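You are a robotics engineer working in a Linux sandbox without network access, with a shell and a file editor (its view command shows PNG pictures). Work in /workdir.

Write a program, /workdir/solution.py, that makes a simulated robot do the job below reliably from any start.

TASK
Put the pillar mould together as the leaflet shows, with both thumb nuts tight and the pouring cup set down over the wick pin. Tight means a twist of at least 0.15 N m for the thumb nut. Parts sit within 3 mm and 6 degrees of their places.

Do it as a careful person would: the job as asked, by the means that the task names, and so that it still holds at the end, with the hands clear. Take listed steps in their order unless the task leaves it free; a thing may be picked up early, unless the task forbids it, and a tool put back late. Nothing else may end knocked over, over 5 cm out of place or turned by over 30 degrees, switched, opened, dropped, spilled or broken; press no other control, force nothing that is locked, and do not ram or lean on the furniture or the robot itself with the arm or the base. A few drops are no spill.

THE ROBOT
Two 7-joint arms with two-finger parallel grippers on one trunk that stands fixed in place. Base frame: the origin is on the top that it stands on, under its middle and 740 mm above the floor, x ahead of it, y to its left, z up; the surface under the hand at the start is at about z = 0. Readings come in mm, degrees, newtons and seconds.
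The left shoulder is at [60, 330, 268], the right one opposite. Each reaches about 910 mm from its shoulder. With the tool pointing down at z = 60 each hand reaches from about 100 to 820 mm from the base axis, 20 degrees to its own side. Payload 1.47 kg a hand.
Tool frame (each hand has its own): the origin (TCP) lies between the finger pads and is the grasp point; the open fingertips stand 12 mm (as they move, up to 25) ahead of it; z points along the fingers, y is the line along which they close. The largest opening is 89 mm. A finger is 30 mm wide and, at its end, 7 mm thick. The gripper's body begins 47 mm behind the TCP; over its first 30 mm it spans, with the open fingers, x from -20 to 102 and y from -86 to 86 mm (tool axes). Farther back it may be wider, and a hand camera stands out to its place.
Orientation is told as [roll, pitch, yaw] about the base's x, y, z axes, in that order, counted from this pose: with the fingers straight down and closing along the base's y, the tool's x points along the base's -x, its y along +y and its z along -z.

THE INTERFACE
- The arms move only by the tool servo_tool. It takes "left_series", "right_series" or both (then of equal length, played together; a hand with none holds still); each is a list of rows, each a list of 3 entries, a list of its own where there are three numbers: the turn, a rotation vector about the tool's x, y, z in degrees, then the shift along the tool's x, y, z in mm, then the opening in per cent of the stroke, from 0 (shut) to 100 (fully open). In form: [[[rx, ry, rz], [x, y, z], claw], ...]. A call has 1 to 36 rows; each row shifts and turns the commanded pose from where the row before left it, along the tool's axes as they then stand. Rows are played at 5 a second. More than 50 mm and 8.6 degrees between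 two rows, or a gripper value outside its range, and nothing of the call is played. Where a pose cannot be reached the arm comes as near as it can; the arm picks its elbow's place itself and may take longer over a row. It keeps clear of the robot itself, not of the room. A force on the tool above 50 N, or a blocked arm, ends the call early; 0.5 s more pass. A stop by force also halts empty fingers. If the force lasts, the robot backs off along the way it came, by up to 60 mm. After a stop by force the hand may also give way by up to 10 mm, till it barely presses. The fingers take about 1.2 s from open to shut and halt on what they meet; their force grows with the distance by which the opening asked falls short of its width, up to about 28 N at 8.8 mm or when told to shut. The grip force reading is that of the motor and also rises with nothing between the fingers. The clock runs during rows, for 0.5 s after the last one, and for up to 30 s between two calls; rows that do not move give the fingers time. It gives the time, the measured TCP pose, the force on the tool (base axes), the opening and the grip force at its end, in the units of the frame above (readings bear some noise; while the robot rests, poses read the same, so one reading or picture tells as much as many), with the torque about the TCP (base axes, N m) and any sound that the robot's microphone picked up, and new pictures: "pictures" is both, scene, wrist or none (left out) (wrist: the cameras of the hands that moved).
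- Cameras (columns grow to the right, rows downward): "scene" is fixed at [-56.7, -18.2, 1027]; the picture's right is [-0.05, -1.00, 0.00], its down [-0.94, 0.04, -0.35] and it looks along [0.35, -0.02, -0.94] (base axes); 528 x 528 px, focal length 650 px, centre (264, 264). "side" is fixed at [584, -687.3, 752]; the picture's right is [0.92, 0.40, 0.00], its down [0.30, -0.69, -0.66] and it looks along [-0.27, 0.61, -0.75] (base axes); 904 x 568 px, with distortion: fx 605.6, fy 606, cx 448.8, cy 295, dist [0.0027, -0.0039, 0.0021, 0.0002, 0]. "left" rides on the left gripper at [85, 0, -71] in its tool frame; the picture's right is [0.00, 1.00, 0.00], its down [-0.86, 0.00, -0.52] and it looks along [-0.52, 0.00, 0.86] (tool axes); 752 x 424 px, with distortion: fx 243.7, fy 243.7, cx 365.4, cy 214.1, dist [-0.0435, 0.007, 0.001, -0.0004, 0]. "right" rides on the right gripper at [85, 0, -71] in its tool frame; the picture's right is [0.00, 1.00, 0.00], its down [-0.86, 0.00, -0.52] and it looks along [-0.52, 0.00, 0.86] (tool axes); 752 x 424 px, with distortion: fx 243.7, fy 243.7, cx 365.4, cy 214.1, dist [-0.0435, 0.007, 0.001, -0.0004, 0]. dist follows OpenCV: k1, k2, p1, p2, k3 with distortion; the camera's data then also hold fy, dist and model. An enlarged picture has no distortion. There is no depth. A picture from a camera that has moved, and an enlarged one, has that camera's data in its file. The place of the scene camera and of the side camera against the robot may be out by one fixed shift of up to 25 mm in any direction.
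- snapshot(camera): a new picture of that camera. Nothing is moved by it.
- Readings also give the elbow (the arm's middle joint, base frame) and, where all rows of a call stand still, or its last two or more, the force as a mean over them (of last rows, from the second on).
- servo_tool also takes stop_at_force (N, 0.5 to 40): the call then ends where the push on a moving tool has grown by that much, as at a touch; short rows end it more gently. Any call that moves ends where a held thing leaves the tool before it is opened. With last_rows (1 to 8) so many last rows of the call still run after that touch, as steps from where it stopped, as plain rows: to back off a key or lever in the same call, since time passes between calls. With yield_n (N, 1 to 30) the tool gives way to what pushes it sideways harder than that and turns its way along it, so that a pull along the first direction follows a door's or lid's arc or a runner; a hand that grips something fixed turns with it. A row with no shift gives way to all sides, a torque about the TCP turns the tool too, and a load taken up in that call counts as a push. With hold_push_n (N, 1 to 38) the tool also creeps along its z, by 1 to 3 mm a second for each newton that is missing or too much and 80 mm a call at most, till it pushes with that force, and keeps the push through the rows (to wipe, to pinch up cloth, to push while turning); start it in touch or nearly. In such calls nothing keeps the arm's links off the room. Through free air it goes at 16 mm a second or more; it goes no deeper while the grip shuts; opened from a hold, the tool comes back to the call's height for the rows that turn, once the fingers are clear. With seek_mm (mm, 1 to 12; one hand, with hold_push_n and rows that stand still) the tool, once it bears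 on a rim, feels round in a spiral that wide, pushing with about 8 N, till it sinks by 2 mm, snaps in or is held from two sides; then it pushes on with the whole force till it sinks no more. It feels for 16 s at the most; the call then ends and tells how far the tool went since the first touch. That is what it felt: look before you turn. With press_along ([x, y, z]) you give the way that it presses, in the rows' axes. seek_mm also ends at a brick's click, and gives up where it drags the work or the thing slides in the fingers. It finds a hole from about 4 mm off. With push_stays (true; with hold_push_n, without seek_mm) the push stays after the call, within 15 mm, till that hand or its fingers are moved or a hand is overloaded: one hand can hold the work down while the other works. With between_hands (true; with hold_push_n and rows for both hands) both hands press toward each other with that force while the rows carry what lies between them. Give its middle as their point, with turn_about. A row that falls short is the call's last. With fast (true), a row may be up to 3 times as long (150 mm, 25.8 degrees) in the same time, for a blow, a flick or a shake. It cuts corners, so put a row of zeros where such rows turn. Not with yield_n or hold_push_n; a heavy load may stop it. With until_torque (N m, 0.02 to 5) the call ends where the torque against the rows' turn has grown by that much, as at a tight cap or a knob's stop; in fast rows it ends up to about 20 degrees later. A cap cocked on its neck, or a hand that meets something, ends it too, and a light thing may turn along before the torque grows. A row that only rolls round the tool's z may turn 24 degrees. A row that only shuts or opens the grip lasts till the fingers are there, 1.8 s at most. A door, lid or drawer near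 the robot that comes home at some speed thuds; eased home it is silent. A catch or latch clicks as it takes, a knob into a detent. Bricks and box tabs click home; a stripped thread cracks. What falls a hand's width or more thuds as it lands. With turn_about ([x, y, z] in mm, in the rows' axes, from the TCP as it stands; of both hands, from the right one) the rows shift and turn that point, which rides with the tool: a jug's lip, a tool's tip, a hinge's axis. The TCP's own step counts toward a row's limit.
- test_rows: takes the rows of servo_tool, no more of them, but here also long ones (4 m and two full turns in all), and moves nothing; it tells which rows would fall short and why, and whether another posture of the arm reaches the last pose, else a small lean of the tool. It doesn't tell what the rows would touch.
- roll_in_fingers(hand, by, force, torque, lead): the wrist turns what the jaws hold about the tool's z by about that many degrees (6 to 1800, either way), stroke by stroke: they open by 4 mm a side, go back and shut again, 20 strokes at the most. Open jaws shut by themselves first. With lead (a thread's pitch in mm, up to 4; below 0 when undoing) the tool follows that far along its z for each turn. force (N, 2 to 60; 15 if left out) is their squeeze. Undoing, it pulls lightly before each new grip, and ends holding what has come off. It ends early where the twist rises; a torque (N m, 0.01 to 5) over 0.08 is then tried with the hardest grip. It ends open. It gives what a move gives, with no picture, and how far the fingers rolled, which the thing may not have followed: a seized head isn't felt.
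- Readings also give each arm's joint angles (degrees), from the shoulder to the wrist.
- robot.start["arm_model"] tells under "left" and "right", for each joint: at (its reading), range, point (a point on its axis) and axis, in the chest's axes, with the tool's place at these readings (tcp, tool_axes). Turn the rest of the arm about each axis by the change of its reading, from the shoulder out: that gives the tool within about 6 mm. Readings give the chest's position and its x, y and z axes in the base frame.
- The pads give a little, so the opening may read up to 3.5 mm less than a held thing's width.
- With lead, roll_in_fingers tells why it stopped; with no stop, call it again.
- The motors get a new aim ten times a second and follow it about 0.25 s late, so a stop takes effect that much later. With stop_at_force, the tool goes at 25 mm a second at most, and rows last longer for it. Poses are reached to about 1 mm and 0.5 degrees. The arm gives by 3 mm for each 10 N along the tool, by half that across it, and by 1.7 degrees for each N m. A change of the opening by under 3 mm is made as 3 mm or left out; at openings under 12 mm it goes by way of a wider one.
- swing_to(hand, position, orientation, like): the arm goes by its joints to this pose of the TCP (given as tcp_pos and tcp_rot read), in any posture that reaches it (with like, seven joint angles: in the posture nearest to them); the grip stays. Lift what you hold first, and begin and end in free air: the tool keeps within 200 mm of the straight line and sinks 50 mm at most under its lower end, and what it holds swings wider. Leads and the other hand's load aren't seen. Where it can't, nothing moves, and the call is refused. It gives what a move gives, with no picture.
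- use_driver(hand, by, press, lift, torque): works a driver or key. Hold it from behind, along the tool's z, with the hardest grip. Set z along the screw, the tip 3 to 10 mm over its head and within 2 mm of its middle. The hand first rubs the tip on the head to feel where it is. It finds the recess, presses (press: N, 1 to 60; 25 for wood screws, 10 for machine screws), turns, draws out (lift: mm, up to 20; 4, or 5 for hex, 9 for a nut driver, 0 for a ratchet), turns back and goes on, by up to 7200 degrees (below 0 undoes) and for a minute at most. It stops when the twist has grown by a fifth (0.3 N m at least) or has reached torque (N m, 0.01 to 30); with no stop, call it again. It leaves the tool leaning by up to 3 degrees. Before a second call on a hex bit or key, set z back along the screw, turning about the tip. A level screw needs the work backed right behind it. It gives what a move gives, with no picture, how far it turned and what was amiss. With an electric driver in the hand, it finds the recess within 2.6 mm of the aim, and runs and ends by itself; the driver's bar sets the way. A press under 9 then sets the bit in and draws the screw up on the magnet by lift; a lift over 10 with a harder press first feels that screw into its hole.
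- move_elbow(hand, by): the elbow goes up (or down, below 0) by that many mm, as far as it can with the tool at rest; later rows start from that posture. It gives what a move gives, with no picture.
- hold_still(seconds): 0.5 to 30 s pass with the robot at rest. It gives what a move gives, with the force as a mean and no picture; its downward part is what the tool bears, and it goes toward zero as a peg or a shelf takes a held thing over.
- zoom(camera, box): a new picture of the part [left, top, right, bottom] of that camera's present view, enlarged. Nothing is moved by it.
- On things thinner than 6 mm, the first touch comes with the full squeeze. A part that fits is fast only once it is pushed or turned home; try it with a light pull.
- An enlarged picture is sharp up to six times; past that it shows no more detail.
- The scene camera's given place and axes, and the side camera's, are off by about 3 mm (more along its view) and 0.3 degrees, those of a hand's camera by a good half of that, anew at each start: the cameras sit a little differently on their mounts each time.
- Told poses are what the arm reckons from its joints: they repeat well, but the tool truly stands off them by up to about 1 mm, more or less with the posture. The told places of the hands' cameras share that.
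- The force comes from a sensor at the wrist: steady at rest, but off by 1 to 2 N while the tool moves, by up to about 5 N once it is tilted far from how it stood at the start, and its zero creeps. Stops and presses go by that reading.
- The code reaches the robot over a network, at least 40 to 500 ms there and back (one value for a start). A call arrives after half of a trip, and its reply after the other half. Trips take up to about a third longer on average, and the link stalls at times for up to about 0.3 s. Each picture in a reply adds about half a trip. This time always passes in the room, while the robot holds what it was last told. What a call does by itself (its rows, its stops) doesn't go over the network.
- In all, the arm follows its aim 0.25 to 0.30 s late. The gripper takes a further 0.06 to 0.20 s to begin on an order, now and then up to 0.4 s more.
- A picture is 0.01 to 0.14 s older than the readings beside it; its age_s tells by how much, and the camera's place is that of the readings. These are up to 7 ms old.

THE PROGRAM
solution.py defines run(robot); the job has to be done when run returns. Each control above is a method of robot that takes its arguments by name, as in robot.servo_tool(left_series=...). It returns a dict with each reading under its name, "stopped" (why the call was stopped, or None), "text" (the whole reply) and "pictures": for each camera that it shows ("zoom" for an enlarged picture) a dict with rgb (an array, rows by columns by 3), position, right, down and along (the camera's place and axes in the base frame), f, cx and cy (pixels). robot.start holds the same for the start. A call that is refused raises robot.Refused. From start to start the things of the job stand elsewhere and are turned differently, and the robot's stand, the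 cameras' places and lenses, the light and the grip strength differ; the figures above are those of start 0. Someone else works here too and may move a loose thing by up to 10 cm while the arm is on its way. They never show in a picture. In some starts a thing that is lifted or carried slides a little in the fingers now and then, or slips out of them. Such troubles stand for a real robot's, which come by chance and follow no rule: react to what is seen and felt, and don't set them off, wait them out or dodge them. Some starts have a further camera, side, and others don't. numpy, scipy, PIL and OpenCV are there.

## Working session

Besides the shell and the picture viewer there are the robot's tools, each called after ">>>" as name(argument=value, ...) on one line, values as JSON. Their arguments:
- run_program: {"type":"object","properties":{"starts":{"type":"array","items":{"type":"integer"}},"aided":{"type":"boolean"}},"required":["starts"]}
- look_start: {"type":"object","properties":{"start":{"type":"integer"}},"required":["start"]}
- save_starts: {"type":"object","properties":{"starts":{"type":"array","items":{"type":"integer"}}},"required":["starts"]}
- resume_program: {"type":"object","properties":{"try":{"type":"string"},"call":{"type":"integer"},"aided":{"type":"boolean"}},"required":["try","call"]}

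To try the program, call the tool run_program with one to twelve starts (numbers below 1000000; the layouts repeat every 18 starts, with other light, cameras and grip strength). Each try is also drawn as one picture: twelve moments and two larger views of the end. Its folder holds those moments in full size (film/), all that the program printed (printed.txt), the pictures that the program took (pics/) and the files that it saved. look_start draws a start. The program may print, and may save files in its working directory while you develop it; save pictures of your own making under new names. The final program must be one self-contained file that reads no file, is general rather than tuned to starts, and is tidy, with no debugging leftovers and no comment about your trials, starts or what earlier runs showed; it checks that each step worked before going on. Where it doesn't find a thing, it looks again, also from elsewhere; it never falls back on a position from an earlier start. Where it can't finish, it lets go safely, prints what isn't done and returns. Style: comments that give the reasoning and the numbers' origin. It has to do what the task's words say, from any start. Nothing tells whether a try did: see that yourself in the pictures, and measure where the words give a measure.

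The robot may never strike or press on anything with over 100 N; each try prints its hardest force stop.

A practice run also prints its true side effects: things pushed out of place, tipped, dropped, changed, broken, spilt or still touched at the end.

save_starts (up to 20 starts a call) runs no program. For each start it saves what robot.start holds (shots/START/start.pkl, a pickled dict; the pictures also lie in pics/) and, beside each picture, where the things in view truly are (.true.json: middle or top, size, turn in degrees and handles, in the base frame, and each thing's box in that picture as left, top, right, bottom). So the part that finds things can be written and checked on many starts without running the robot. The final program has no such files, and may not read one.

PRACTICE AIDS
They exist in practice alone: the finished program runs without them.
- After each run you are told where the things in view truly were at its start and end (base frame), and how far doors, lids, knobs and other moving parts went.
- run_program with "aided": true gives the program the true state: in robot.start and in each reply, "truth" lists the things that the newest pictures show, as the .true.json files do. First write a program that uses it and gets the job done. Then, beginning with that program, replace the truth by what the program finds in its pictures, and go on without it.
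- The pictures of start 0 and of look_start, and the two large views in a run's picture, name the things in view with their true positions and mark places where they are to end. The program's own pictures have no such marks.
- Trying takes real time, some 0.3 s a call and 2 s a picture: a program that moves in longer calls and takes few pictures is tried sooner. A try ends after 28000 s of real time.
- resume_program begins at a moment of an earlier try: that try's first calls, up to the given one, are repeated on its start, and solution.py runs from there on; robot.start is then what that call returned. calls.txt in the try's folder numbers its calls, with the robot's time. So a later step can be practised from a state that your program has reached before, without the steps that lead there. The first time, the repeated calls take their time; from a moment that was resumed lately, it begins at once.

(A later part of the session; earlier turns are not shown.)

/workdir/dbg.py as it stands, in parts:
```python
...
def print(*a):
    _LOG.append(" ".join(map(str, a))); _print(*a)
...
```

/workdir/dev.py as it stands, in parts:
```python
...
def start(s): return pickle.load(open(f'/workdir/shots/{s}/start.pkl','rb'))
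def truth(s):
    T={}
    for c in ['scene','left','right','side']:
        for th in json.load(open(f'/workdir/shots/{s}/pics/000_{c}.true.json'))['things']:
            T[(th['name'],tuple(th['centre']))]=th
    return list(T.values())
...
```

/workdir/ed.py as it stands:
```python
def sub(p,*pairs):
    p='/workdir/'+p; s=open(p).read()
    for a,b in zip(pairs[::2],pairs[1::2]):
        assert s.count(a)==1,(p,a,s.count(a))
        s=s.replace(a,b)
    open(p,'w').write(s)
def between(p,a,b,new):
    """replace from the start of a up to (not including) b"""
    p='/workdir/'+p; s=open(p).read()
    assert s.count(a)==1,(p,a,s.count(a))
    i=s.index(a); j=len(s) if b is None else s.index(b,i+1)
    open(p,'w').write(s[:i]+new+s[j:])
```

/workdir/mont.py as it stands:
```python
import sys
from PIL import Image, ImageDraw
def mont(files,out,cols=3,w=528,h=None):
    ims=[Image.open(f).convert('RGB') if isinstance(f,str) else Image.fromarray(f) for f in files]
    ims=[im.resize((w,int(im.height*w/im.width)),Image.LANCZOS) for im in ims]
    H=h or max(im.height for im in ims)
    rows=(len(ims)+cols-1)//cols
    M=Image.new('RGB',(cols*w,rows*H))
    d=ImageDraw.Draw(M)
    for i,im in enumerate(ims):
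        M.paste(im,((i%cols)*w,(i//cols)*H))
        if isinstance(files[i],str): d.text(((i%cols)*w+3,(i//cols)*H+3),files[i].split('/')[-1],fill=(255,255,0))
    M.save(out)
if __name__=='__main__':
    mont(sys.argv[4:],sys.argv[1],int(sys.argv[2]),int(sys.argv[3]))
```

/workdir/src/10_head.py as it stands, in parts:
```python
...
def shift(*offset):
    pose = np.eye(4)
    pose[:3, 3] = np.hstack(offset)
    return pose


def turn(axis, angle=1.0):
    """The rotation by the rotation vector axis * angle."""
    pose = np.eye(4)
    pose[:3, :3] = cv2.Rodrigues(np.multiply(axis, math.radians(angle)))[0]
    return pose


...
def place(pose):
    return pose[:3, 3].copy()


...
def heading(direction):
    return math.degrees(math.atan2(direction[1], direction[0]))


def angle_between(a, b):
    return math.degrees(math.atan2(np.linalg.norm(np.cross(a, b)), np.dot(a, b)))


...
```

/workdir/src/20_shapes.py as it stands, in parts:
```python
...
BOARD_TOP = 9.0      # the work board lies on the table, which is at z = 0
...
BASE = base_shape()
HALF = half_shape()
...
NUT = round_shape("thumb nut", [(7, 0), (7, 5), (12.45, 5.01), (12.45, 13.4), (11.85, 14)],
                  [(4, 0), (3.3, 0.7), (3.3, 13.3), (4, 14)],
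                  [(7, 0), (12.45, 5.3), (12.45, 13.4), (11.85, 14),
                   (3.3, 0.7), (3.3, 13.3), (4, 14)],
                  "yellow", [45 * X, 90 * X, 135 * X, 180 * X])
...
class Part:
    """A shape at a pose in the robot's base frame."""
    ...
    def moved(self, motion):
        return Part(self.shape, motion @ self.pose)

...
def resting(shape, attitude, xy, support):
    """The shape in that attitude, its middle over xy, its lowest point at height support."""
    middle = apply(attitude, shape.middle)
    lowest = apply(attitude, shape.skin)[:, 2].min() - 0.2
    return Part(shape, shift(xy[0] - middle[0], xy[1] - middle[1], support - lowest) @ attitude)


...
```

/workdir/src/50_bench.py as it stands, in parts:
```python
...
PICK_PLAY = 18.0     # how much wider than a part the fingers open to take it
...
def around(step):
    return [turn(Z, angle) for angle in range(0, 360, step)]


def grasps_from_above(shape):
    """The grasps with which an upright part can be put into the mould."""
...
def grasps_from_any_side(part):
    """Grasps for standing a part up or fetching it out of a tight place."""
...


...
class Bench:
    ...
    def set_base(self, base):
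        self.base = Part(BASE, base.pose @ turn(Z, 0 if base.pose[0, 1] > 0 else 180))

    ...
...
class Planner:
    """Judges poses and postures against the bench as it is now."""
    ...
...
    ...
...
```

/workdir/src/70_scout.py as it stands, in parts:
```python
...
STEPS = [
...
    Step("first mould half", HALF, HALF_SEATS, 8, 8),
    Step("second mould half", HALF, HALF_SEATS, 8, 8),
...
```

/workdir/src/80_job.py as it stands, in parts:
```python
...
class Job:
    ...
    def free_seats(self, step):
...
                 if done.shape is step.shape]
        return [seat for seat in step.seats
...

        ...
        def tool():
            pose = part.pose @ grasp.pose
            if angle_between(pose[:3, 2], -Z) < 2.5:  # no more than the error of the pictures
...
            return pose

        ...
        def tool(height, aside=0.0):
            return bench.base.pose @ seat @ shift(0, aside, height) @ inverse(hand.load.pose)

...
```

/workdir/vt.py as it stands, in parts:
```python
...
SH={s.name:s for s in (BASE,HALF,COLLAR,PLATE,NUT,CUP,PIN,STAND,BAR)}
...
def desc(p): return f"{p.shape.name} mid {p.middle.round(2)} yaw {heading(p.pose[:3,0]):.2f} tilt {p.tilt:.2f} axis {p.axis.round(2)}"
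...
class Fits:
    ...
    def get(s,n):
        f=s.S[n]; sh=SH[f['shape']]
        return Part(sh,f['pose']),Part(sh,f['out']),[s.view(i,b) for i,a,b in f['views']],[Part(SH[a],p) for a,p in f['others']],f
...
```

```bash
        height, width = {NUT: (9.5, 25.4), CUP: (22, 46), PIN: (PIN_LENGTH - 18, 4)}[shape]
        level = unit(np.cross(part.pose[2, :3], Z))  # across the axis, parallel to the table
        on_end = abs(part.axis[2]) > 0.98
        holds = [((0, 0, height), closing, width)
                 for closing in ([spin[:3, 0] for spin in around(30)[:6]] if on_end else [level])]
    else:
        holds = [((x, 0, 4), Y, shape.high[1] * 2) for x in (0, 30, -30, 55, -55)]
    # How far the fingertips go past that point, the firmest hold first.
    depths = {HALF: (16, 9, 4, -1), NUT: (7, 4, 1.5), CUP: (14, 8), PIN: (15, 5, 1.2)}
    grasps = []
    for point, closing, width in holds:
        if abs(part.pose[2, :3] @ closing) < 0.5:  # the fingers come down on both sides
            for angle, s in itertools.product(range(0, 360, 15), (1, -1)):
                approach = turn(closing, angle)[:3, :3] @ -Z
                lean = angle_between(part.pose[:3, :3] @ approach, -Z)
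                grasps += [Grasp(point + depth * approach, s * closing, approach, width,
                                 cost=rank + (lean / 40) ** 2)
                           for rank, depth in enumerate(depths.get(shape, (3,)))
                           if lean < MOST_LEAN]
    return [grasp for grasp in grasps if gripper_gap(grasp.pose, grasp.width + 2, shape.skin) > 0]


''')
sub('src/50_bench.py','''class Grasp:''','''MOST_LEAN = 65.0     # of the fingers, from straight down, when they take or leave a part
PICK_PLAY = 18.0     # how much wider than a part the fingers open to take it
RELEASE_PLAY = 9.0   # and to leave it: the studs leave no more room


class Grasp:''',
'''def lowest_point(tool, load):
    points = apply(tool, box_corners(gripper_boxes(load.grasp.width if load else 0)))
    return (np.vstack([points, load.at(tool).corners]) if load else points)[:, 2].min()


def raised(tool, load=None):
    """The pose above tool in which hand and load pass over everything on the board."""
    return shift(0, 0, max(0, TRAVEL_HEIGHT - lowest_point(tool, load))) @ tool
''','''def lowest_point(tool, width=0.0):
    return apply(tool, box_corners(gripper_boxes(width)))[:, 2].min()


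def headroom(tool, held):
    """How far the hand and the part that it holds, if any, are above the travelling height."""
    return min(lowest_point(tool), held.corners[:, 2].min() if held else math.inf) - TRAVEL_HEIGHT


def raised(tool, held=None):
    """The pose above tool in which hand and part pass over everything on the board."""
    return shift(0, 0, max(0, -headroom(tool, held))) @ tool
''')
between('src/50_bench.py','class Bench:',None,'''class Bench:
    """The mould base with what is fixed around it, the loose parts and the fitted ones.

    The base's frame has x along the board and y away from the robot. The board, the pin's
    stand, the bars under the flat parts and the leaflet are placed in that frame, as
    measured in pictures.
    """

    def __init__(self, hands):
        self.base = None
        self.loose = []
        self.fitted = {}  # step: the part's pose in the base's frame
        self.columns = np.vstack([post(hand.arm.shoulder[:2], 68, 0, 200) for hand in hands])
        # The scene camera's pole stands on the origin, with a foot and a bracket.
        self.pole = np.vstack([post((0, 0), 55, 0, 60), post((40, 0), 35, 55, 110),
                               post((-10, 0), 35, 60, 700)])

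    def set_base(self, base):
        self.base = Part(BASE, base.pose @ turn(Z, 0 if base.pose[0, 1] > 0 else 180))

    @property
    def stand(self):
        return Part(STAND, self.base.pose @ shift(-150, 50, 0))

    def local(self, xy):
        return apply(inverse(self.base.pose), (xy[0], xy[1], 0))[:2]

    def support(self, xy):
        """The height of the top under xy: the board is 800 by 320."""
        along, across = self.local(xy)
        return BOARD_TOP if abs(along) < 400 and -150 < across < 170 else 0.0

    def may_hold_a_part(self, xy):
        """Leaves out the leaflet, the walls and the floor, which bear the parts' colours too."""
        along, across = self.local(xy)
        return xy[0] > 20 and abs(along) < 600 and across < (200 if abs(along) < 230 else 350)

    def in_mould(self, step):
        return Part(step.shape, self.base.pose @ self.fitted[step])

    def parts(self, without=None):
        """Everything on the bench but one part or one step's part."""
        if self.base is None:
            return []
        bars = [Part(BAR, self.base.pose @ shift(x, y, 0)) for x in (178, 262) for y in (-65, 40)]
        fitted = [self.in_mould(step) for step in self.fitted if step is not without]
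        return [part for part in (self.base, self.stand, *bars, *self.loose, *fitted)
                if part is not without]

    def furniture(self):
        if self.base is None:
            return self.pole
        # The leaflet leans back from 185 mm behind the base to a height of 265.
        leaflet = [(x, 185 + 195 * t, 265 * t - BOARD_TOP)
                   for x in range(-240, 241, 15) for t in np.linspace(0, 1, 25)]
        return np.vstack([self.pole, apply(self.base.pose, leaflet)])

    def cloud(self, without=None):
        """Points on everything that a gripper must not meet."""
        return np.vstack([self.columns, self.furniture(),
                          *(part.skin[::2] for part in self.parts(without))])

    def floor_gap(self, tool, width):
        corners = apply(tool, box_corners(gripper_boxes(width)))
        lowest = corners[np.argsort(corners[:, 2])[:24]]
        return min(corner[2] - self.support(corner) for corner in lowest)

    def free_spots(self, part):
        """Places on the board with room around them to set the part down, the roomiest first."""
        spots = apply(self.base.pose, list(itertools.product(range(-330, 331, 30),
                                                             range(-90, 111, 25), [0])))[:, :2]
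        room = cKDTree(self.cloud(without=part)[:, :2]).query(spots)[0] - part.shape.radius
        merit = np.minimum(room, 70) - 0.1 * np.linalg.norm(spots - (380, 0), axis=1)
        chosen = []
        for index in np.argsort(-merit):
            if room[index] > 15 and all(math.dist(spots[index], spot) > 90 for spot in chosen):
                chosen.append(spots[index])
        return chosen[:4]


class Planner:
    """Judges poses and postures against the bench as it is now."""

    def __init__(self, bench, without=None):
        self.bench, self.cloud = bench, bench.cloud(without)
        self.tree = cKDTree(self.cloud[len(bench.columns):])
        self.known = {}

    def links_clear(self, hand, joints, other_joints):
        spheres = hand.arm.spheres(joints)[2:]
        others = hand.other.arm.spheres(other_joints)
        gaps = np.linalg.norm(spheres[:, None, :3] - others[:, :3], axis=2) - others[:, 3]
        room = np.minimum.reduce([gaps.min(1), self.tree.query(spheres[:, :3])[0],
                                  spheres[:, 2] - BOARD_TOP])
        return np.all(room > spheres[:, 3])

    def way_down(self, hand, top, tool, other_joints):
        """A posture at top from which the arm can come straight to tool, and the one there."""
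        for joints in hand.arm.postures(top):
            low = hand.arm.follow(joints, tool)
            if low is not None and all(self.links_clear(hand, q, other_joints)
                                       for q in (joints, low)):
                return joints, low
        return None, None

    def swing_clear(self, hand, start, end):
        """Whether hand and load stay in free air while the joints go evenly from start to end."""
        for joints in np.linspace(start, end, 12)[1:]:
            tool = hand.arm.forward(joints)[0]
            if not (abs(hand.arm.spheres(joints)[3, 1]) < Arm.ELBOW_SPREAD + 10
                    and headroom(tool, hand.load and hand.load.at(tool)) > -22
                    and gripper_gap(tool, hand.width, self.cloud) > 5
                    and self.links_clear(hand, joints, hand.other.joints)):
                return False
        return True

    def room(self, tool, width, play):
        """The least gap around the gripper while it shuts on width from play mm wider."""
        if self.bench.floor_gap(tool, width) < 0.3:
            return 0.0
        return min(gripper_gap(tool, opening, self.cloud) for opening in (width, width + play))

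    def cost(self, hand, part, grasp, play):
        """How awkward it is to take or leave the part where it is, with that grasp."""
        tool = part.pose @ grasp.pose
        key = (hand.name, grasp.width, play, *np.round(tool[:3].ravel(), 2))
        if key not in self.known:
            self.known[key] = math.inf
            gap = self.room(tool, grasp.width, play)
            if gap > 1.2 and not any(alike(tool, pose, 20, 20) for pose in hand.shunned):
                top, low = self.way_down(hand, raised(tool, part), tool, hand.other.parked)
                if top is not None:
                    slack = min(hand.arm.slack(top), hand.arm.slack(low))
                    radius = np.linalg.norm((place(tool) - hand.arm.shoulder)[:2])
                    self.known[key] = 12 / gap + 25 / slack + ((radius - 400) / 200) ** 2
        return self.known[key]

    def fitting(self, hands, part, seats):
        """The best (cost, hand, grasp, seat) that takes the part straight to one of the seats."""
        best = (math.inf, None, None, None)
        if part.tilt < 25:
            grasps = grasps_from_above(part.shape)
        else:  # the pin cannot stand by itself; the hand goes level to set it in
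            grasps = grasps_from_any_side(part) if part.shape is PIN else []
        for hand, grasp in itertools.product(hands, grasps):
            taking = grasp.cost + self.cost(hand, part, grasp, PICK_PLAY)
            for seat in seats if taking < best[0] else []:
                seated = Part(part.shape, self.bench.base.pose @ seat)
                cost = taking + self.cost(hand, seated, grasp, RELEASE_PLAY)
                if cost < best[0]:
                    best = (cost, hand, grasp, seat)
        return best

    def staging(self, hands, part):
        """A (hand, grasp, pose) that sets the part down on a free spot of the board, or None.

        It is turned about the line between the pads: upright if that can be done, else onto
        its side, else not at all.
        """
        spots, grasps = self.bench.free_spots(part), grasps_from_any_side(part)
        for tilts in [(0,), (90, -90), (180,)][:2 + (part.tilt > 135) - (part.tilt < 25)]:
            options = []
            for grasp, tilt in itertools.product(grasps, tilts):
                rest = resting(part.shape, turn(grasp.pose[:3, 1], tilt), (0, 0), BOARD_TOP)
                tool = rest.pose @ grasp.pose
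                lean = angle_between(tool[:3, 2], -Z)
                # A fingertip may meet the board first; the part then drops the last bit.
                drop = max(0, BOARD_TOP + 0.5 - lowest_point(tool, grasp.width))
                if lean < MOST_LEAN and drop < 3.5:
                    options.append((grasp.cost + (lean / 40) ** 2 + drop / 2, grasp,
                                    rest.moved(shift(0, 0, drop))))
            best = (math.inf, None)
            for awkwardness, grasp, rest in sorted(options, key=lambda option: option[0]):
                for hand in hands:
                    taking = awkwardness + self.cost(hand, part, grasp, PICK_PLAY)
                    for spot, spin in itertools.product(spots, around(45)):
                        if taking + 1 < best[0]:  # leaving costs 1 at the very least
                            goal = rest.moved(shift(spot, 0) @ spin)
                            cost = taking + self.cost(hand, goal, grasp, PICK_PLAY)
                            if cost < best[0]:
                                best = (cost, (hand, grasp, goal.pose))
            if best[1]:
                return best[1]
        return None
''')
E
python3 e.py
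cat > src/60_rig.py <<'E'
# ----------------------------------------------------------------------------------------
# Long moves
# ----------------------------------------------------------------------------------------

# Poses for the left hand (x, y, z, yaw); the right hand's are their mirror images.
PARKING = (440, 400, 400, 180)
# The cameras look toward the robot, then toward each other, then away from the robot.
LOOKOUTS = [(400, 220, 330, 180), (430, 260, 300, 270), (360, 200, 300, 45)]


class Rig:
    """Both hands and the bench before them. One hand works while the other is parked."""

    def __init__(self, robot):
        self.hands = [Hand(robot, "right"), Hand(robot, "left")]
        self.bench = Bench(self.hands)
        for hand, other in zip(self.hands, self.hands[::-1]):
            hand.other = other
            hand.parked = next(hand.arm.postures(hand.own(*PARKING)))

    @staticmethod
    def above(hand, tool):
        return raised(tool, hand.load and hand.load.at(tool))

    def rise(self, hand):
        if not alike(self.above(hand, hand.aim), hand.aim, 5, 1):
            hand.move(self.above(hand, hand.aim))

    def swing_over(self, hand, tool):
        """Go to the travelling height above tool, in a posture that leads straight down to it."""
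        planner, top = Planner(self.bench), self.above(hand, tool)
        self.rise(hand)
        joints, _ = planner.way_down(hand, top, tool, hand.other.joints)
        try:
            if joints is None:
                raise OutOfReach(f"the {hand.name} arm has no posture for a pose")
            if abs(joints - hand.joints).max() < 4:
                hand.move(top)
            else:
                for via, posture in self.detour(planner, hand, joints):
                    hand.swing(via, posture)
                hand.swing(top, joints)
            if not alike(top, tool, 30, 1) and not hand.reaches(tool):
                raise OutOfReach(f"the {hand.name} arm cannot come down there")
        except OutOfReach:
            hand.shunned.append(tool)
            raise

    @staticmethod
    def detour(planner, hand, joints):
        """The (pose, posture) to swing through on the way to a posture, if one is needed."""
        if planner.swing_clear(hand, hand.joints, joints):
            return []
        vias = [(via, posture) for via in (hand.own(*LOOKOUTS[0]), hand.own(*PARKING))
                for posture in hand.arm.postures(via)]
        return [max(vias, key=lambda via: planner.swing_clear(hand, hand.joints, via[1])
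                    + planner.swing_clear(hand, via[1], joints))]

    def travel(self, hand, goal):
        if not alike(hand.aim, goal, 0.1, 0.1):
            self.swing_over(hand, goal)
        if not alike(hand.aim, goal, 0.1, 0.1):
            hand.move(goal)

    def park(self, hand):
        self.travel(hand, hand.own(*PARKING))

    def viewpoints(self, hand, point):
        """Poses from which the hand sees the point from all round, in the order of its wrist.

        It stands right over the point, or farther out where the arm cannot fold that much.
        """
        planner, found = Planner(self.bench), []
        outward = unit((point - hand.arm.shoulder) * (1, 1, 0))
        for distance in (0, 50, 100, -60):
            for yaw in range(0, 360, 20):
                tool = pointing_down((*(point + distance * outward)[:2], 195), yaw)
                joints, _ = planner.way_down(hand, tool, tool, hand.other.parked)
                # The camera looks back past the fingers, toward the tool's -x.
                if (joints is not None and distance * outward @ tool[:3, 0] > -20
                        and gripper_gap(tool, STROKE, planner.cloud) > 10
                        and not any(alike(tool, pose, 20, 20) for pose in hand.shunned)):
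                    found.append((joints[6], tool))
            if len(found) > 5:
                break
        if not found:
            raise Setback(f"the {hand.name} hand finds no place to look from")
        return [tool for _, tool in sorted(found, key=lambda item: item[0])]

    def look_across(self, hand, part, tool):
        """A close view of the part from well aside of tool's: the two give height and tilt."""
        self.travel(hand, min(self.viewpoints(hand, part.middle), key=lambda pose:
                              abs(angle_between(pose[:3, 0], tool[:3, 0] - tool[:3, 2]) - 75)))
        return hand.look_at(part.corners, 15)
E
cat > src/70_scout.py <<'E'
# ----------------------------------------------------------------------------------------
# The leaflet's steps
# ----------------------------------------------------------------------------------------

class Step:
    """One part of the leaflet. seats are its equally good poses in the base's frame; entry is
    how far above its seat it first meets the mould; push is the force that seats it."""

    def __init__(self, name, shape, seats, entry, push):
        self.name, self.shape, self.seats, self.entry, self.push = name, shape, seats, entry, push


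def at_level(z, step, x=0.0):
    """Seats at z above the pocket's floor, turned in steps of so many degrees."""
    return [shift(x, 0, POCKET_FLOOR + z) @ spin for spin in around(step)]


HOLE_DEPTH = 15.0    # of the pin's hole, as felt with the pin
THREAD_LENGTH = 6.5  # a nut drops freely to this far above the plate, as counted in turns
# The pocket is 1.2 mm wider than both halves; they share that play.
HALF_SEATS = [seat @ shift(0, 0.25, 0) for seat in at_level(0, 180)]
# The collar lies on the halves' shoulders, the plate on their tops, the cup 7 deep in the plate.
STEPS = [
    Step("wick pin", PIN, at_level(-HOLE_DEPTH, 30), HOLE_DEPTH, 4),
    Step("first mould half", HALF, HALF_SEATS, 8, 8),
    Step("second mould half", HALF, HALF_SEATS, 8, 8),
    Step("clamp collar", COLLAR, at_level(40, 180), 40, 8),
    Step("top plate", PLATE, at_level(80, 180), 23, 8),
    Step("first thumb nut", NUT, at_level(88 + THREAD_LENGTH, 30, STUD_SPAN), 8.5, 5),
    Step("second thumb nut", NUT, at_level(88 + THREAD_LENGTH, 30, -STUD_SPAN), 8.5, 5),
    Step("pouring cup", CUP, at_level(81, 30), 29, 4),
]


# ----------------------------------------------------------------------------------------
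# Finding things
# ----------------------------------------------------------------------------------------

class Scout:
    """Keeps the picture of the bench up to date."""

    def __init__(self, rig):
        self.rig, self.bench, self.hands = rig, rig.bench, rig.hands

    def look_out(self, lookout):
        for hand in self.hands:
            self.rig.travel(hand, hand.own(*lookout))
        return {hand: hand.look_around() for hand in self.hands}

    def find_base(self):
        model = Part(BASE, shift(0, 0, BOARD_TOP))
        for lookout in LOOKOUTS:
            for hand, view in self.look_out(lookout).items():
                for _, guess in poses_by_edges(model, view, (160, -350, 600, 350), count=2):
                    base, share = fit(guess, [hand.look_at(guess.corners, 20)], RESTING, 8)
                    if share > 0.5:
                        self.bench.set_base(resting(BASE, turn(Z, heading(base.pose[:3, 0])),
                                                    base.middle, BOARD_TOP))
                        return
        raise GiveUp("the mould base is not to be seen")

    def calibrate(self, hand):
        """Find how the camera sits on the hand, from three sides of the base, which stays put."""
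        self.rig.park(hand.other)
        poses, views = self.rig.viewpoints(hand, self.bench.base.middle), []
        for share in (0.15, 0.5, 0.85):
            self.rig.travel(hand, poses[int(share * len(poses))])
            views.append(hand.look_at(self.bench.base.skin[::20], 8))
        base, share = fit(self.bench.base, views, LEVEL, 8, calibrate=hand.camera)
        if share < 0.6:
            hand.camera.fix = np.eye(4)
            raise Setback("the pictures of the base do not agree")
        self.bench.set_base(base)

    def sight_base(self, hand):
        """Measure the base from where the hand is: the arm's small errors vary with its posture."""
        bench = self.bench
        view = hand.look_at(bench.base.skin[::20], 8)
        others = bench.parts(without=bench.base) + ([hand.load.at(view.tool)] if hand.load else [])
        base, share = fit(bench.base, [view], LEVEL, 3, others)
        if share > 0.5:
            bench.set_base(base)
        return view

    def missing(self, shape):
        return (sum(step.shape is shape for step in STEPS)
                - sum(part.shape is shape for part in self.bench.parts()))

    def survey(self):
        """Find the loose parts anew, from one lookout after the other till none is missing."""
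        self.bench.loose = []
        for lookout in LOOKOUTS:
            views = self.look_out(lookout)
            self.find_coloured(views)
            self.find_standing_pin(views)
            for shape in (PLATE, PIN):
                self.find_grey(shape, views)
            if not any(self.missing(step.shape) for step in STEPS):
                return

    def note(self, part):
        """Add a part to the loose ones, unless that place is taken by a known one."""
        if self.missing(part.shape) and not any(
                other.shape.contains(apply(inverse(other.pose), part.skin)).mean() > 0.3
                or other.shape is part.shape and math.dist(other.middle, part.middle) < 10
                for other in self.bench.parts()):
            self.bench.loose.append(part)

    def find_coloured(self, views):
        bench = self.bench
        for shapes, z in (([HALF], 40), ([COLLAR], 20), ([NUT, CUP], 20)):
            tried = []
            while any(map(self.missing, shapes)):
                spots = [(math.dist(point, view.eye), hand, point) for hand, view in views.items()
                         for point, area in blobs(view, shapes[0].colour, z, bench.parts())
                         if area > 100 and bench.may_hold_a_part(point)
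                         and all(h is not hand or math.dist(point, p) > 10 for h, p in tried)]
                if not spots:
                    break
                _, hand, point = min(spots, key=lambda spot: spot[0])
                tried.append((hand, point))
                view = hand.look_at(point, shapes[-1].radius + 25)
                part, score = max((pose_by_colour(shape, [view], point[:2], bench.support,
                                                  bench.parts()) for shape in shapes),
                                  key=lambda result: result[1])
                if score > 0.55:
                    self.note(part)

    def find_standing_pin(self, views):
        guess = Part(PIN, self.bench.stand.pose @ shift(0, 0, 3))
        for hand in sorted(views, key=lambda hand: math.dist(views[hand].eye, guess.middle)):
            if self.missing(PIN):
                part, share = refit(guess, [hand.look_at(guess.corners, 10)], 4, self.bench.parts())
                if share > 0.6:
                    self.note(part)

    def find_grey(self, shape, views):
        """Plate and pin are as grey as the board, so they are known by their edges alone."""
        if not self.missing(shape):
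            return
        x, y = place(self.bench.base.pose)[:2]
        model = resting(shape, shape.rests[-1], (0, 0), BOARD_TOP + 4 * (shape is PLATE))
        guesses = [(score, hand, guess) for hand, view in views.items() for score, guess in
                   poses_by_edges(model, view, (60, y - 480, x + 240, y + 480))]
        for _, hand, guess in sorted(guesses, key=lambda item: -item[0])[:4]:
            if self.missing(shape):
                part, share = fit(guess, [hand.look_at(guess.corners, 20)], (10, 10, 6, 2, 2, 10),
                                  6, self.bench.parts())
                if share > 0.6:
                    self.note(part)

    def confirm(self, part, views, reach):
        """Refine a loose part's pose from close views."""
        found, share = refit(part, views, reach, self.bench.parts(without=part))
        if share < 0.6:
            raise Setback(f"the {part.shape.name} is not where it was")
        part.pose = found.pose

    def sight_load(self, hand):
        """Measure how the load sits in the fingers now: it may have slid or pivoted."""
        load = hand.load
        skin = load.at(hand.pose).skin[::10]
        view = hand.look_at([skin, skin - 15 * Z], 8)
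        pads, held = view.tool @ shift(0, 0, 15), view.tool @ load.pose @ load.squash()
        # A long thin pin looks the same at any depth, so it gets less leeway.
        spread = (0.3, 1, 0.3, 0.5, 0.1, 0.1) if load.shape is PIN else (3, 1, 3, 0.5, 5, 0.5)
        guesses = [(held, 1)] + [
            (shift(-drop * Z) @ pads @ turn(Y, angle) @ inverse(pads) @ held, 4)
            for angle in (0, 10, -10, 22, -22) for drop in (0, 6, 12, 18, 25)]
        best, best_share = None, 0.45
        for guess, reach in guesses:
            part, share = fit(Part(load.shape, guess), [view], spread, reach, self.bench.parts(),
                              frame=pads)
            if share > best_share + 0.03:
                best, best_share = part, share
            if share > 0.78:
                break
        if best is None:
            raise Setback(f"the {load.shape.name} is not in the fingers as it should be")
        load.pose = inverse(view.tool) @ best.pose @ inverse(load.squash())

    def inspect(self, hand, step, seat):
        """Check that the step's part is on that seat, and keep account of it.

        The limits leave a third of the task's 3 mm and 6 degrees to the pictures' error.
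        """
        bench = self.bench
        nominal, others = Part(step.shape, bench.base.pose @ seat), bench.parts(without=step)
        bench.fitted.pop(step, None)
        views = [hand.look_at(nominal.corners, 10)]
        for _ in range(2):
            if step.shape is PIN:
                part, share = refit(nominal, views, 3, others)
            else:
                part, share = fit(nominal, views, (2, 2, 2, 2, 2, 2), 3, others)
            error = inverse(nominal.pose) @ part.pose
            if (share > 0.6 and math.dist(part.middle, nominal.middle) < 2
                    and np.linalg.norm(rotation_vector(error)[:3 - step.shape.is_round]) < 4):
                bench.fitted[step] = seat @ error
                return True
            if len(views) == 1:
                views.append(self.rig.look_across(hand, nominal, hand.pose))
        part, share = fit(nominal, views, FREE, 12, others)
        if share > 0.6:
            bench.loose.append(part)
        return False
E
cat > src/80_job.py <<'E'
# ----------------------------------------------------------------------------------------
# The job
# ----------------------------------------------------------------------------------------

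TIGHT = 0.25  # N m: the task's 0.15 with room for the error of the wrist's sensor
MOST_SETBACKS = 16
# Where a part does not go in, it is tried at these offsets: along the line of sight, in
# which the pictures are least sure, and across it. Each chamfer takes up about 1.5 mm.
POKES = [(0, 0), (1.5, 0), (-1.5, 0), (0, 1.5), (0, -1.5), (3.2, 0), (-3.2, 0), (0, 3), (0, -3)]


class Job:
    def __init__(self, robot):
        self.rig = Rig(robot)
        self.scout, self.bench, self.hands = Scout(self.rig), self.rig.bench, self.rig.hands
        nuts = [step for step in STEPS if step.shape is NUT]
        self.tasks = [(self.get_bearings, None)]
        for step in STEPS:
            self.tasks.append((self.fit_part, step))
            if step in nuts:  # the first nut is tried again once the second has drawn down
                self.tasks += [(self.tighten, nut) for nut in nuts[nuts.index(step)::-1]]
        self.tasks.append((self.finish, None))

    def run(self):
        setbacks, unsettled = 0, False
        try:
            while self.tasks:
                try:
                    if unsettled:
                        self.recover()
                        unsettled = False
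                    action, step = self.tasks[0]
                    action(*[step] if step else [])
                    self.tasks.pop(0)
                except Setback as setback:
                    print(f"Setback: {setback}.")
                    setbacks, unsettled = setbacks + 1, True
                    if setbacks > MOST_SETBACKS:
                        raise GiveUp("too many setbacks") from None
            print("The mould is put together, both nuts are tight and the cup is on.")
        except GiveUp as reason:
            self.give_up(reason)

    # -- tasks ----------------------------------------------------------------------------

    def get_bearings(self):
        self.scout.find_base()
        for hand in self.hands[::-1]:
            self.scout.calibrate(hand)
        self.scout.survey()

    def fit_part(self, step):
        hand, seat = self.fetch(step)
        try:
            self.insert(hand, step, seat)
        except Setback:
            # A part that slips out right over its place may well land on it.
            hand.rest(1.5)
            if hand.load or math.dist(place(hand.pose)[:2], place(self.bench.base.pose)[:2]) > 70:
                raise
        self.release(hand, RELEASE_PLAY)
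        if not self.scout.inspect(hand, step, seat):
            raise Setback(f"the {step.name} is not on its seat")

    def tighten(self, step):
        """Run the nut down its stud till it takes the torque, and check that it is down."""
        bench, nut = self.bench, self.bench.in_mould(step)
        seat = shift(0, 0, -THREAD_LENGTH) @ step.seats[0]
        down, planner = Part(NUT, bench.base.pose @ seat), Planner(bench, without=step)
        hand, grasp = min(itertools.product(self.hands, grasps_from_above(NUT)), key=lambda way:
                          planner.cost(way[0], down, way[1], PICK_PLAY)
                          + math.dist(place(way[0].pose), nut.middle) / 100)
        self.rig.park(hand.other)
        self.rig.swing_over(hand, nut.pose @ grasp.pose)
        hand.set_opening(grasp.width + 12)
        self.scout.sight_base(hand)
        lowest = bench.base.pose @ seat @ grasp.pose
        hand.move(at_height(lowest, hand.aim[2, 3]))
        height = nut.pose[2, 3] - down.pose[2, 3]
        for _ in range(5):  # a call makes about two and a half turns
            # The fingers follow the thread down, but have to stay clear of the plate.
            tool = shift(0, 0, max(height, 2)) @ lowest
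            tool = about(place(tool), turn(Z, heading(hand.aim[:3, 0]) - heading(tool[:3, 0]))) @ tool
            if not hand.feel(tool, 6):
                raise Setback(f"the fingers touched something beside the {step.name}")
            tight = hand.roll(1800, TIGHT)
            height = hand.pose[2, 3] - lowest[2, 3]
            if tight:
                break
        self.rig.rise(hand)
        seated = self.scout.inspect(hand, step, seat)
        if not seated:
            self.tasks.insert(0, (self.fit_part, step))
        if not (tight and seated):
            raise Setback(f"the {step.name} has not come down tight on the plate")

    def finish(self):
        for hand in self.hands:
            self.rig.park(hand)

    # -- fetching -------------------------------------------------------------------------

    def free_seats(self, step):
        taken = [apply(pose, step.shape.middle) for done, pose in self.bench.fitted.items()
                 if done.shape is step.shape]
        return [seat for seat in step.seats
                if all(math.dist(apply(seat, step.shape.middle), spot) > 10 for spot in taken)]

    def fetch(self, step):
        """Take a part for the step, standing it up first if need be. Returns hand and seat."""
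        for _ in range(6):
            parts = [part for part in self.bench.loose if part.shape is step.shape]
            if not parts:
                raise GiveUp(f"the {step.name} is not to be found")
            plans = [(*Planner(self.bench, part).fitting(self.hands, part, self.free_seats(step)),
                      part) for part in parts]
            _, hand, grasp, seat, part = min(plans, key=lambda plan: plan[0])
            if hand is None:
                self.stage(parts)
            elif self.pick(hand, part, grasp):
                return hand, seat
        raise Setback(f"the {step.name} does not come to lie so that it can be fitted")

    def stage(self, parts):
        for part in sorted(parts, key=lambda part: part.tilt):
            if part.shape is PIN:  # its ends are alike, so try the other one
                part.pose = part.pose @ about(PIN.middle, turn(X, 180 * (part.tilt > 25)))
                return
            plan = Planner(self.bench, part).staging(self.hands, part)
            if plan:
                hand, grasp, pose = plan
                if self.pick(hand, part, grasp):
                    self.rig.swing_over(hand, pose @ inverse(hand.load.pose))
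                    self.scout.sight_load(hand)
                    self.bench.loose.append(self.set_down(hand, pose))
                return
        raise Setback(f"no hand gets at the {parts[0].shape.name}")

    def pick(self, hand, part, grasp):
        """Look at the part closely and take it; False if it lies so that the grasp won't do."""
        def tool():
            pose = part.pose @ grasp.pose
            if angle_between(pose[:3, 2], -Z) < 2.5:  # no more than the error of the pictures
                pose = about(place(pose), least_turn(pose[:3, 2], -Z)) @ pose
            return pose

        def poised():
            """With the fingers just above the part's top."""
            return shift(0, 0, part.skin[:, 2].max() + 12 - lowest_point(tool())) @ tool()

        def will_do():
            return Planner(self.bench, part).room(tool(), grasp.width, PICK_PLAY) > 0.5

        name, planned = part.shape.name, tool()
        self.rig.park(hand.other)
        views = [self.rig.look_across(hand, part, tool())]
        self.scout.confirm(part, views, 8)
        if not alike(tool(), planned, 15, 12):
            return False
        self.rig.swing_over(hand, tool())
        hand.set_opening(grasp.width + PICK_PLAY)
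        if not hand.feel(poised(), 4, step=10):
            raise Setback(f"something is in the way above the {name}")
        views.append(hand.look_at(part.corners, 10))
        self.scout.confirm(part, views, 4)
        if not will_do():
            return False
        hand.move(poised())
        # For a lying pin the fingertips have to be right down on the board.
        hand.feel(shift(0, 0, -2 * (part.shape is PIN and part.tilt > 45)) @ tool(), 4)
        if hand.pose[2, 3] > tool()[2, 3] + 2.5:
            hand.shunned.append(tool())
            raise Setback(f"the fingers touched something beside the {name}")
        hand.set_opening(0)
        # A rubber half gives by 4 mm.
        if not max(grasp.width - 5.5, 1.5) < hand.width < grasp.width + 2.5:
            hand.set_opening(grasp.width + PICK_PLAY)
            raise Setback(f"the fingers did not close on the {name}")
        hand.load = Load(part, grasp, hand.pose, hand.width)
        self.bench.loose.remove(part)
        if not hand.feel(shift(0, 0, 30) @ hand.aim, 15):
            raise Setback(f"the {name} does not come free")
        return True

    # -- placing --------------------------------------------------------------------------

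    def insert(self, hand, step, seat):
        bench = self.bench

        def tool(height, aside=0.0):
            return bench.base.pose @ seat @ shift(0, aside, height) @ inverse(hand.load.pose)

        def lower(goal):
            """Straight over the goal first, then down to it."""
            hand.move(at_height(goal, max(goal[2, 3], hand.aim[2, 3])))
            if not hand.feel(goal, 4):
                raise Setback(f"the {step.name} touched something above its place")

        # A half comes down a little outward, clear of its mate.
        aside, hover = 3.0 * (step.shape is HALF), step.entry + 9
        self.rig.swing_over(hand, tool(0, aside))
        self.scout.sight_load(hand)
        view = self.scout.sight_base(hand)
        lead = self.pin_lean(hand, view) if step.shape is CUP else np.zeros(3)
        if step.shape is PIN:
            # How far the pin stands out of the fingers is felt on the floor beside its hole.
            lower(tool(hover + 20, 9))
            if hand.feel(tool(step.entry - 25, 9), 2):
                raise Setback("the wick pin does not reach the floor of the pocket")
            felt = at_height(hand.load.at(hand.pose).pose, BOARD_TOP + POCKET_FLOOR)
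            hand.load.pose = inverse(hand.pose) @ felt
            hand.move(tool(hover, 9))
        lower(tool(hover, aside))
        sight = unit((place(hand.load.at(view.tool).pose) - view.eye) * (1, 1, 0))
        for along, across in POKES:
            self.scout.sight_load(hand)
            self.scout.sight_base(hand)
            offset = shift(along * sight + across * np.cross(Z, sight))
            bias = hand.home_in(shift(lead) @ offset @ tool(step.entry + 1.5),
                                place(hand.load.pose), step.push)
            if bias is not None:
                hand.feel(bias @ offset @ tool(-3), step.push, step=2.5)
            # A nut that hangs on its stud by friction drops to the thread once it is let go.
            if hand.pose[2, 3] - tool(0)[2, 3] < (step.entry - 2.5 if step.shape is NUT else 1.5):
                return
            hand.move(at_height(hand.aim, tool(hover)[2, 3]))
        raise Setback(f"the {step.name} does not go home")

    def pin_lean(self, hand, view):
        """How far the top of the wick pin, which has play in its hole, is off the middle."""
        upright = Part(PIN, self.bench.base.pose @ STEPS[0].seats[0])
        others = self.bench.parts(without=STEPS[0]) + [hand.load.at(view.tool)]
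        pin, share = fit(upright, [view], (0.1, 0.1, 0.1, 1.2, 1.2, 0.1), 4, others,
                         frame=shift(place(upright.pose)))
        return (pin.axis - Z) * (1, 1, 0) * PIN_LENGTH * (share > 0.6)

    def set_down(self, hand, pose):
        """Lower the load toward that pose till it touches, and let go."""
        tool = pose @ inverse(hand.load.pose)
        hand.move(at_height(tool, max(hand.aim[2, 3], tool[2, 3])))
        hand.feel(shift(0, 0, -6) @ tool, 3)
        part = Part(hand.load.shape, pose)
        self.release(hand, PICK_PLAY)
        return resting(part.shape, shift(-place(pose)) @ pose, part.middle,
                       self.bench.support(part.middle))

    def release(self, hand, play):
        if hand.load:
            width, hand.load = hand.load.grasp.width, None
            hand.set_opening(width + play)
        self.rig.rise(hand)

    # -- setbacks -------------------------------------------------------------------------

    def empty_hands(self):
        """Put back what a hand still holds, and bring both up to the travelling height."""
        for hand in self.hands:
            hand.rest(1.5)  # lets the fingers shut, if they have lost their load
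            if hand.load:
                self.rig.swing_over(hand, hand.load.origin @ inverse(hand.load.pose))
                self.set_down(hand, hand.load.origin)
            self.rig.rise(hand)

    def recover(self):
        self.empty_hands()
        if self.tasks[0][0] != self.get_bearings:
            self.scout.survey()

    def give_up(self, reason):
        for action in (self.empty_hands, self.empty_hands, self.finish):
            try:
                action()
            except Setback as setback:
                print(f"Setback: {setback}.")
        undone = [("fit the " if action == self.fit_part else "tighten the ") + step.name
                  for action, step in self.tasks if step]
        print(f"Giving up: {reason}. Not done: {', '.join(dict.fromkeys(undone))}.")


def run(robot):
    Job(robot).run()
E
rm src/60_job.py; sed -i 's/\[1-5\]\*.py/[1-8]*.py/' vt.py; sed -i 's/CUP,PIN,STAND)/CUP,PIN,STAND,BAR)/' vt.py; ./build.sh dbg; python3 -m pyflakes solution.py 2>/dev/null | head
```

```text
1967 lines
```

```bash
cd /workdir && cat > t5.py <<'E'
from vt import *
class Fake:
    def __init__(s,n): s.start=dev.start(n)
def world(n):
    job=Job(Fake(n)); b=job.bench; T=dev.truth(n)
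    for t in T:
        if t['name']=='mould base': b.set_base(Part(BASE,shift(*t['centre'][:2],9)@turn(Z,t['yaw'])))
    seen=[]
    for t in T:
        sh=SH.get(t['name'])
        if sh is None or sh is BASE: continue
        p=resting(sh,turn(Z,t['yaw']+(180 if sh is HALF and 0 else 0))@turn(X,t['tilt']),t['centre'],t['foot_top_z'][0] if t['tilt']!=55 else 0)
        b.loose.append(p)
    return job
def gdesc(h,tool): return f"{h.name[0]} at {place(tool).round()} lean {angle_between(tool[:3,2],-Z):.0f} x{heading(tool[:3,0]):.0f}"
if __name__=='__main__':
  for n in map(int,sys.argv[1:]):
    job=world(n); b=job.bench; print('start',n,place(b.base.pose))
    for step in STEPS:
        t=time.process_time()
        for k in range(4):
            parts=[p for p in b.loose if p.shape is step.shape]
            plans=[(*Planner(b,p).fitting(job.hands,p,job.free_seats(step)),p) for p in parts]
            c,h,g,seat,p=min(plans,key=lambda x:x[0])
            if h: break
            p=min(parts,key=lambda p:p.tilt); plan=Planner(b,p).staging(job.hands,p)
            if not plan: print('   NO STAGING',desc(p)); break
            h2,g2,pose=plan
            print(f"   stage {desc(p)}: w{g2.width} c{g2.cost:.1f} {gdesc(h2,p.pose@g2.pose)} -> {gdesc(h2,pose@g2.pose)} tilt {Part(p.shape,pose).tilt:.0f} cpu {time.process_time()-t:.1f}")
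            p.pose=resting(p.shape,shift(-place(pose))@pose,Part(p.shape,pose).middle,9).pose
        if not h: print('   FAIL',step.name); b.loose.remove(p); b.fitted[step]=job.free_seats(step)[0]; continue
        if c>9 or time.process_time()-t>3: print(f"  {step.name} cost {c:.1f} gc {g.cost} {gdesc(h,p.pose@g.pose)} -> {gdesc(h,b.base.pose@seat@g.pose)} cpu {time.process_time()-t:.1f}")
        b.loose.remove(p); b.fitted[step]=seat if step.shape is not NUT else shift(0,0,-6.5)@seat
E
timeout 560 python3 t5.py 0 1 4 10 11 14 15
```

```text
start 0 [363. -70.   9.]
  top plate cost 10.0 gc 0.0 r at [ 403. -290.   41.] lean 0 x90 -> r at [363. -70. 131.] lean 0 x90 cpu 0.0
start 1 [363.  30.   9.]
  top plate cost 9.7 gc 0.0 r at [ 403. -190.   41.] lean 0 x-90 -> r at [363.  30. 131.] lean 0 x90 cpu 0.1
   stage thumb nut mid [ 540.   -253.     10.79] yaw 96.00 tilt 55.00 axis [0.81 0.09 0.57]: w25.4 c2.1 r at [ 546. -252.   35.] lean 10 x6 -> r at [ 473. -106.   38.] lean 45 x90 tilt 0 cpu 0.4
start 4 [363.  80.   9.]
   stage mould half mid [159. 262.  11.] yaw 56.00 tilt 90.00 axis [ 0.83 -0.56  0.  ]: w50 c4.3 r at [191. 240.  27.] lean 45 x146 -> r at [473. -26.  87.] lean 45 x-90 tilt 0 cpu 1.6
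  top plate cost 9.7 gc 0.0 r at [ 403. -140.   41.] lean 0 x90 -> r at [363.  80. 131.] lean 0 x90 cpu 0.1
start 10 [363.  30.   9.]
   stage mould half mid [234.  50.  20.] yaw 162.00 tilt 90.00 axis [0.31 0.95 0.  ]: w50 c3.6 r at [244.  82.  40.] lean 30 x72 -> r at [473. -80.  83.] lean 60 x90 tilt 0 cpu 2.6
  top plate cost 9.7 gc 0.0 r at [ 403. -190.   41.] lean 0 x90 -> r at [363.  30. 131.] lean 0 x90 cpu 0.1
start 11 [313.  30.   9.]
   stage mould half mid [193. 333.  49.] yaw -169.00 tilt 0.00 axis [0. 0. 1.]: w22 c0.6 l at [214. 337.  77.] lean 30 x11 -> l at [423. -21.  77.] lean 30 x-90 tilt 0 cpu 5.7
  second mould half cost 5.8 gc 0.0 r at [417.   0.  89.] lean 0 x-0 -> r at [330.  30. 107.] lean 0 x-180 cpu 5.8
  top plate cost 11.5 gc 0.0 r at [ 353. -190.   41.] lean 0 x90 -> r at [313.  30. 131.] lean 0 x90 cpu 0.1
start 14 [313.  80.   9.]
   stage mould half mid [185. 273.  49.] yaw -46.00 tilt 0.00 axis [0. 0. 1.]: w22 c0.0 r at [197. 261.  78.] lean 0 x-46 -> r at [435.  98.  78.] lean 0 x-45 tilt 0 cpu 5.4
  second mould half cost 5.9 gc 0.0 l at [427. 114.  89.] lean 0 x-135 -> l at [330.  80. 107.] lean 0 x-180 cpu 5.5
  top plate cost 9.9 gc 0.0 r at [ 353. -140.   41.] lean 0 x90 -> r at [313.  80. 131.] lean 0 x90 cpu 0.1
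start 15 [313.  80.   9.]
   stage mould half mid [149.  13.  11.] yaw -15.00 tilt 90.00 axis [-0.26 -0.97  0.  ]: w56 c3.0 r at [154.  32.  33.] lean 0 x75 -> r at [437.  66.  42.] lean 0 x-45 tilt 90 cpu 0.7
   stage mould half mid [423.  80.  20.] yaw -135.00 tilt 90.00 axis [-0.71  0.71 -0.  ]: w56 c1.0 l at [437.  66.  32.] lean 0 x-45 -> l at [437.  94.  32.] lean 0 x45 tilt 90 cpu 3.4
   stage mould half mid [423.  80.  20.] yaw -45.00 tilt 90.00 axis [-0.71 -0.71 -0.  ]: w56 c1.0 l at [437.  94.  32.] lean 0 x-135 -> l at [437.  94.  32.] lean 0 x-135 tilt 90 cpu 6.9
   stage mould half mid [423.  80.  20.] yaw -45.00 tilt 90.00 axis [-0.71 -0.71 -0.  ]: w56 c1.0 l at [437.  94.  32.] lean 0 x-135 -> l at [437.  94.  32.] lean 0 x-135 tilt 90 cpu 10.5
   FAIL second mould half
  top plate cost 9.9 gc 0.0 r at [ 353. -140.   41.] lean 0 x90 -> r at [313.  80. 131.] lean 0 x90 cpu 0.1
```

```bash
cd /workdir && cat > e.py <<'E'
from ed import *
between('src/50_bench.py','    def staging(self',None,'''    def staging(self, hands, part):
        """A (hand, grasp, pose) that sets the part down on a free spot of the board, or None.

        It is set upright if that can be done, else on its side, else as it is, and then so
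        that a hand can go on from there.
        """
        spots = self.bench.free_spots(part)
        for tilts in [(0,), (90, -90), (180,)][:1 + (part.tilt > 25) + (part.tilt > 135)]:
            best = (math.inf, None)
            for (awkwardness, grasp, rest), hand in itertools.product(turnings(part, tilts), hands):
                if awkwardness + 3 > best[0]:  # taking and leaving cost 3 at the very least
                    break
                taking = awkwardness + self.cost(hand, part, grasp, PICK_PLAY)
                if taking + 1.5 > best[0] or taking == math.inf:
                    continue
                if rest.tilt < 25:
                    onward = grasps_from_above(part.shape)[:4]
                else:
                    next_tilts = (90, -90) if rest.tilt > 135 else (0,)
                    onward = [way[1] for way in turnings(rest, next_tilts) if lowest_point(
                        rest.pose @ way[1].pose, way[1].width) > BOARD_TOP + 0.3][:4]
                for spot, spin in itertools.product(spots, around(45)):
                    goal = rest.moved(shift(spot, 0) @ spin)
                    cost = taking + self.cost(hand, goal, grasp, PICK_PLAY)
                    if cost < best[0] and any(self.cost(other, goal, way, PICK_PLAY) < 8
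                                              for way in onward for other in hands):
                        best = (cost, (hand, grasp, goal.pose))
            if best[1]:
                return best[1]
        return None


def turnings(part, tilts):
    """Ways to turn a part about the line between the pads to one of the tilts, easiest first.

    Each is (awkwardness, grasp, the part as it is let go over the origin at the board's height).
    """
    ways = []
    for grasp, tilt in itertools.product(grasps_from_any_side(part), tilts):
        rest = resting(part.shape, turn(grasp.pose[:3, 1], tilt), (0, 0), BOARD_TOP)
        tool = rest.pose @ grasp.pose
        lean = angle_between(tool[:3, 2], -Z)
        # A fingertip may meet the board first; the part then drops the last bit.
        drop = max(0, BOARD_TOP + 0.5 - lowest_point(tool, grasp.width))
        if lean < MOST_LEAN and drop < 3.5:
            ways.append((grasp.cost + (lean / 40) ** 2 + drop / 2, grasp,
                         rest.moved(shift(0, 0, drop))))
    return sorted(ways, key=lambda way: way[0])
''')
sub('src/50_bench.py','return chosen[:4]','return chosen[:6]','range(-330, 331, 30)','range(-345, 346, 30)','range(-90, 111, 25)','range(-100, 121, 20)')
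sub('src/70_scout.py','bench.fitted[step] = seat @ error','bench.fitted[step] = seat')
sub('src/50_bench.py',"self.fitted = {}  # step: the part's pose in the base's frame","self.fitted = {}  # step: its seat, in the base's frame")
E
python3 e.py; sed -i 's/if c>9 or/if c>12 or/' t5.py; timeout 560 python3 t5.py 1 4 10 11 14 15 2 3 5 6 7 8 9 12 13 16 17
```

```text
start 1 [363.  30.   9.]
   stage thumb nut mid [ 540.   -253.     10.79] yaw 96.00 tilt 55.00 axis [0.81 0.09 0.57]: w25.4 c2.1 r at [ 546. -252.   35.] lean 10 x6 -> r at [ 463. -331.   38.] lean 45 x90 tilt 0 cpu 0.7
start 4 [363.  80.   9.]
   stage mould half mid [159. 262.  11.] yaw 56.00 tilt 90.00 axis [ 0.83 -0.56  0.  ]: w50 c4.3 r at [191. 240.  27.] lean 45 x146 -> r at [271. 263.  87.] lean 45 x-135 tilt 0 cpu 1.1
start 10 [363.  30.   9.]
   stage mould half mid [234.  50.  20.] yaw 162.00 tilt 90.00 axis [0.31 0.95 0.  ]: w50 c4.3 l at [246.  87.  36.] lean 45 x-108 -> l at [475. 267.  87.] lean 45 x45 tilt 0 cpu 0.9
start 11 [313.  30.   9.]
   stage mould half mid [193. 333.  49.] yaw -169.00 tilt 0.00 axis [0. 0. 1.]: w22 c0.6 l at [214. 337.  77.] lean 30 x11 -> l at [308. 330.  77.] lean 30 x45 tilt 0 cpu 3.2
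  second mould half cost 8.9 gc 0.0 l at [297. 311.  89.] lean 0 x-45 -> l at [330.  30. 107.] lean 0 x0 cpu 3.3
start 14 [313.  80.   9.]
   stage mould half mid [185. 273.  49.] yaw -46.00 tilt 0.00 axis [0. 0. 1.]: w22 c0.1 r at [198. 259.  78.] lean 15 x-46 -> r at [413. 286.  78.] lean 15 x-90 tilt 0 cpu 4.8
  second mould half cost 6.2 gc 0.0 l at [419. 305.  89.] lean 0 x-0 -> l at [330.  80. 107.] lean 0 x0 cpu 4.8
start 15 [313.  80.   9.]
   stage mould half mid [149.  13.  11.] yaw -15.00 tilt 90.00 axis [-0.26 -0.97  0.  ]: w56 c3.0 r at [154.  32.  33.] lean 0 x75 -> r at [227. 259.  42.] lean 0 x45 tilt 90 cpu 1.6
   stage mould half mid [213. 245.  20.] yaw -45.00 tilt 90.00 axis [-0.71 -0.71 -0.  ]: w50 c3.6 r at [189. 221.  40.] lean 30 x-135 -> r at [233. 245.  83.] lean 60 x180 tilt 0 cpu 4.2
  second mould half cost 6.4 gc 0.0 r at [219. 245.  89.] lean 0 x-0 -> r at [296.  80. 107.] lean 0 x180 cpu 4.2
start 2 [313.  80.   9.]
   stage mould half mid [252. 414.  49.] yaw -14.00 tilt 0.00 axis [0. 0. 1.]: w22 c0.1 l at [271. 409.  78.] lean 15 x166 -> l at [433. 444.  78.] lean 15 x-90 tilt 0 cpu 2.4
start 3 [363.  80.   9.]
   stage mould half mid [250. 321.  49.] yaw -33.00 tilt 0.00 axis [0. 0. 1.]: w50 c0.1 r at [249. 320.  77.] lean 15 x57 -> r at [ 483. -263.   77.] lean 15 x-90 tilt 0 cpu 1.4
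start 5 [363.  80.   9.]
   stage mould half mid [240. 387.  49.] yaw -125.00 tilt 0.00 axis [0. 0. 1.]: w22 c0.1 l at [251. 403.  78.] lean 15 x55 -> l at [462. 425.  78.] lean 15 x-0 tilt 0 cpu 2.4
start 6 [ 363. -120.    9.]
start 7 [363. -70.   9.]
start 8 [313.  30.   9.]
start 9 [363.  30.   9.]
   stage mould half mid [257. 357.  49.] yaw 119.00 tilt 0.00 axis [0. 0. 1.]: w22 c0.1 r at [266. 340.  78.] lean 15 x119 -> r at [283. 206.  78.] lean 15 x90 tilt 0 cpu 2.4
start 12 [363.  80.   9.]
start 13 [ 363. -120.    9.]
start 16 [313. -20.   9.]
start 17 [313. -70.   9.]
```

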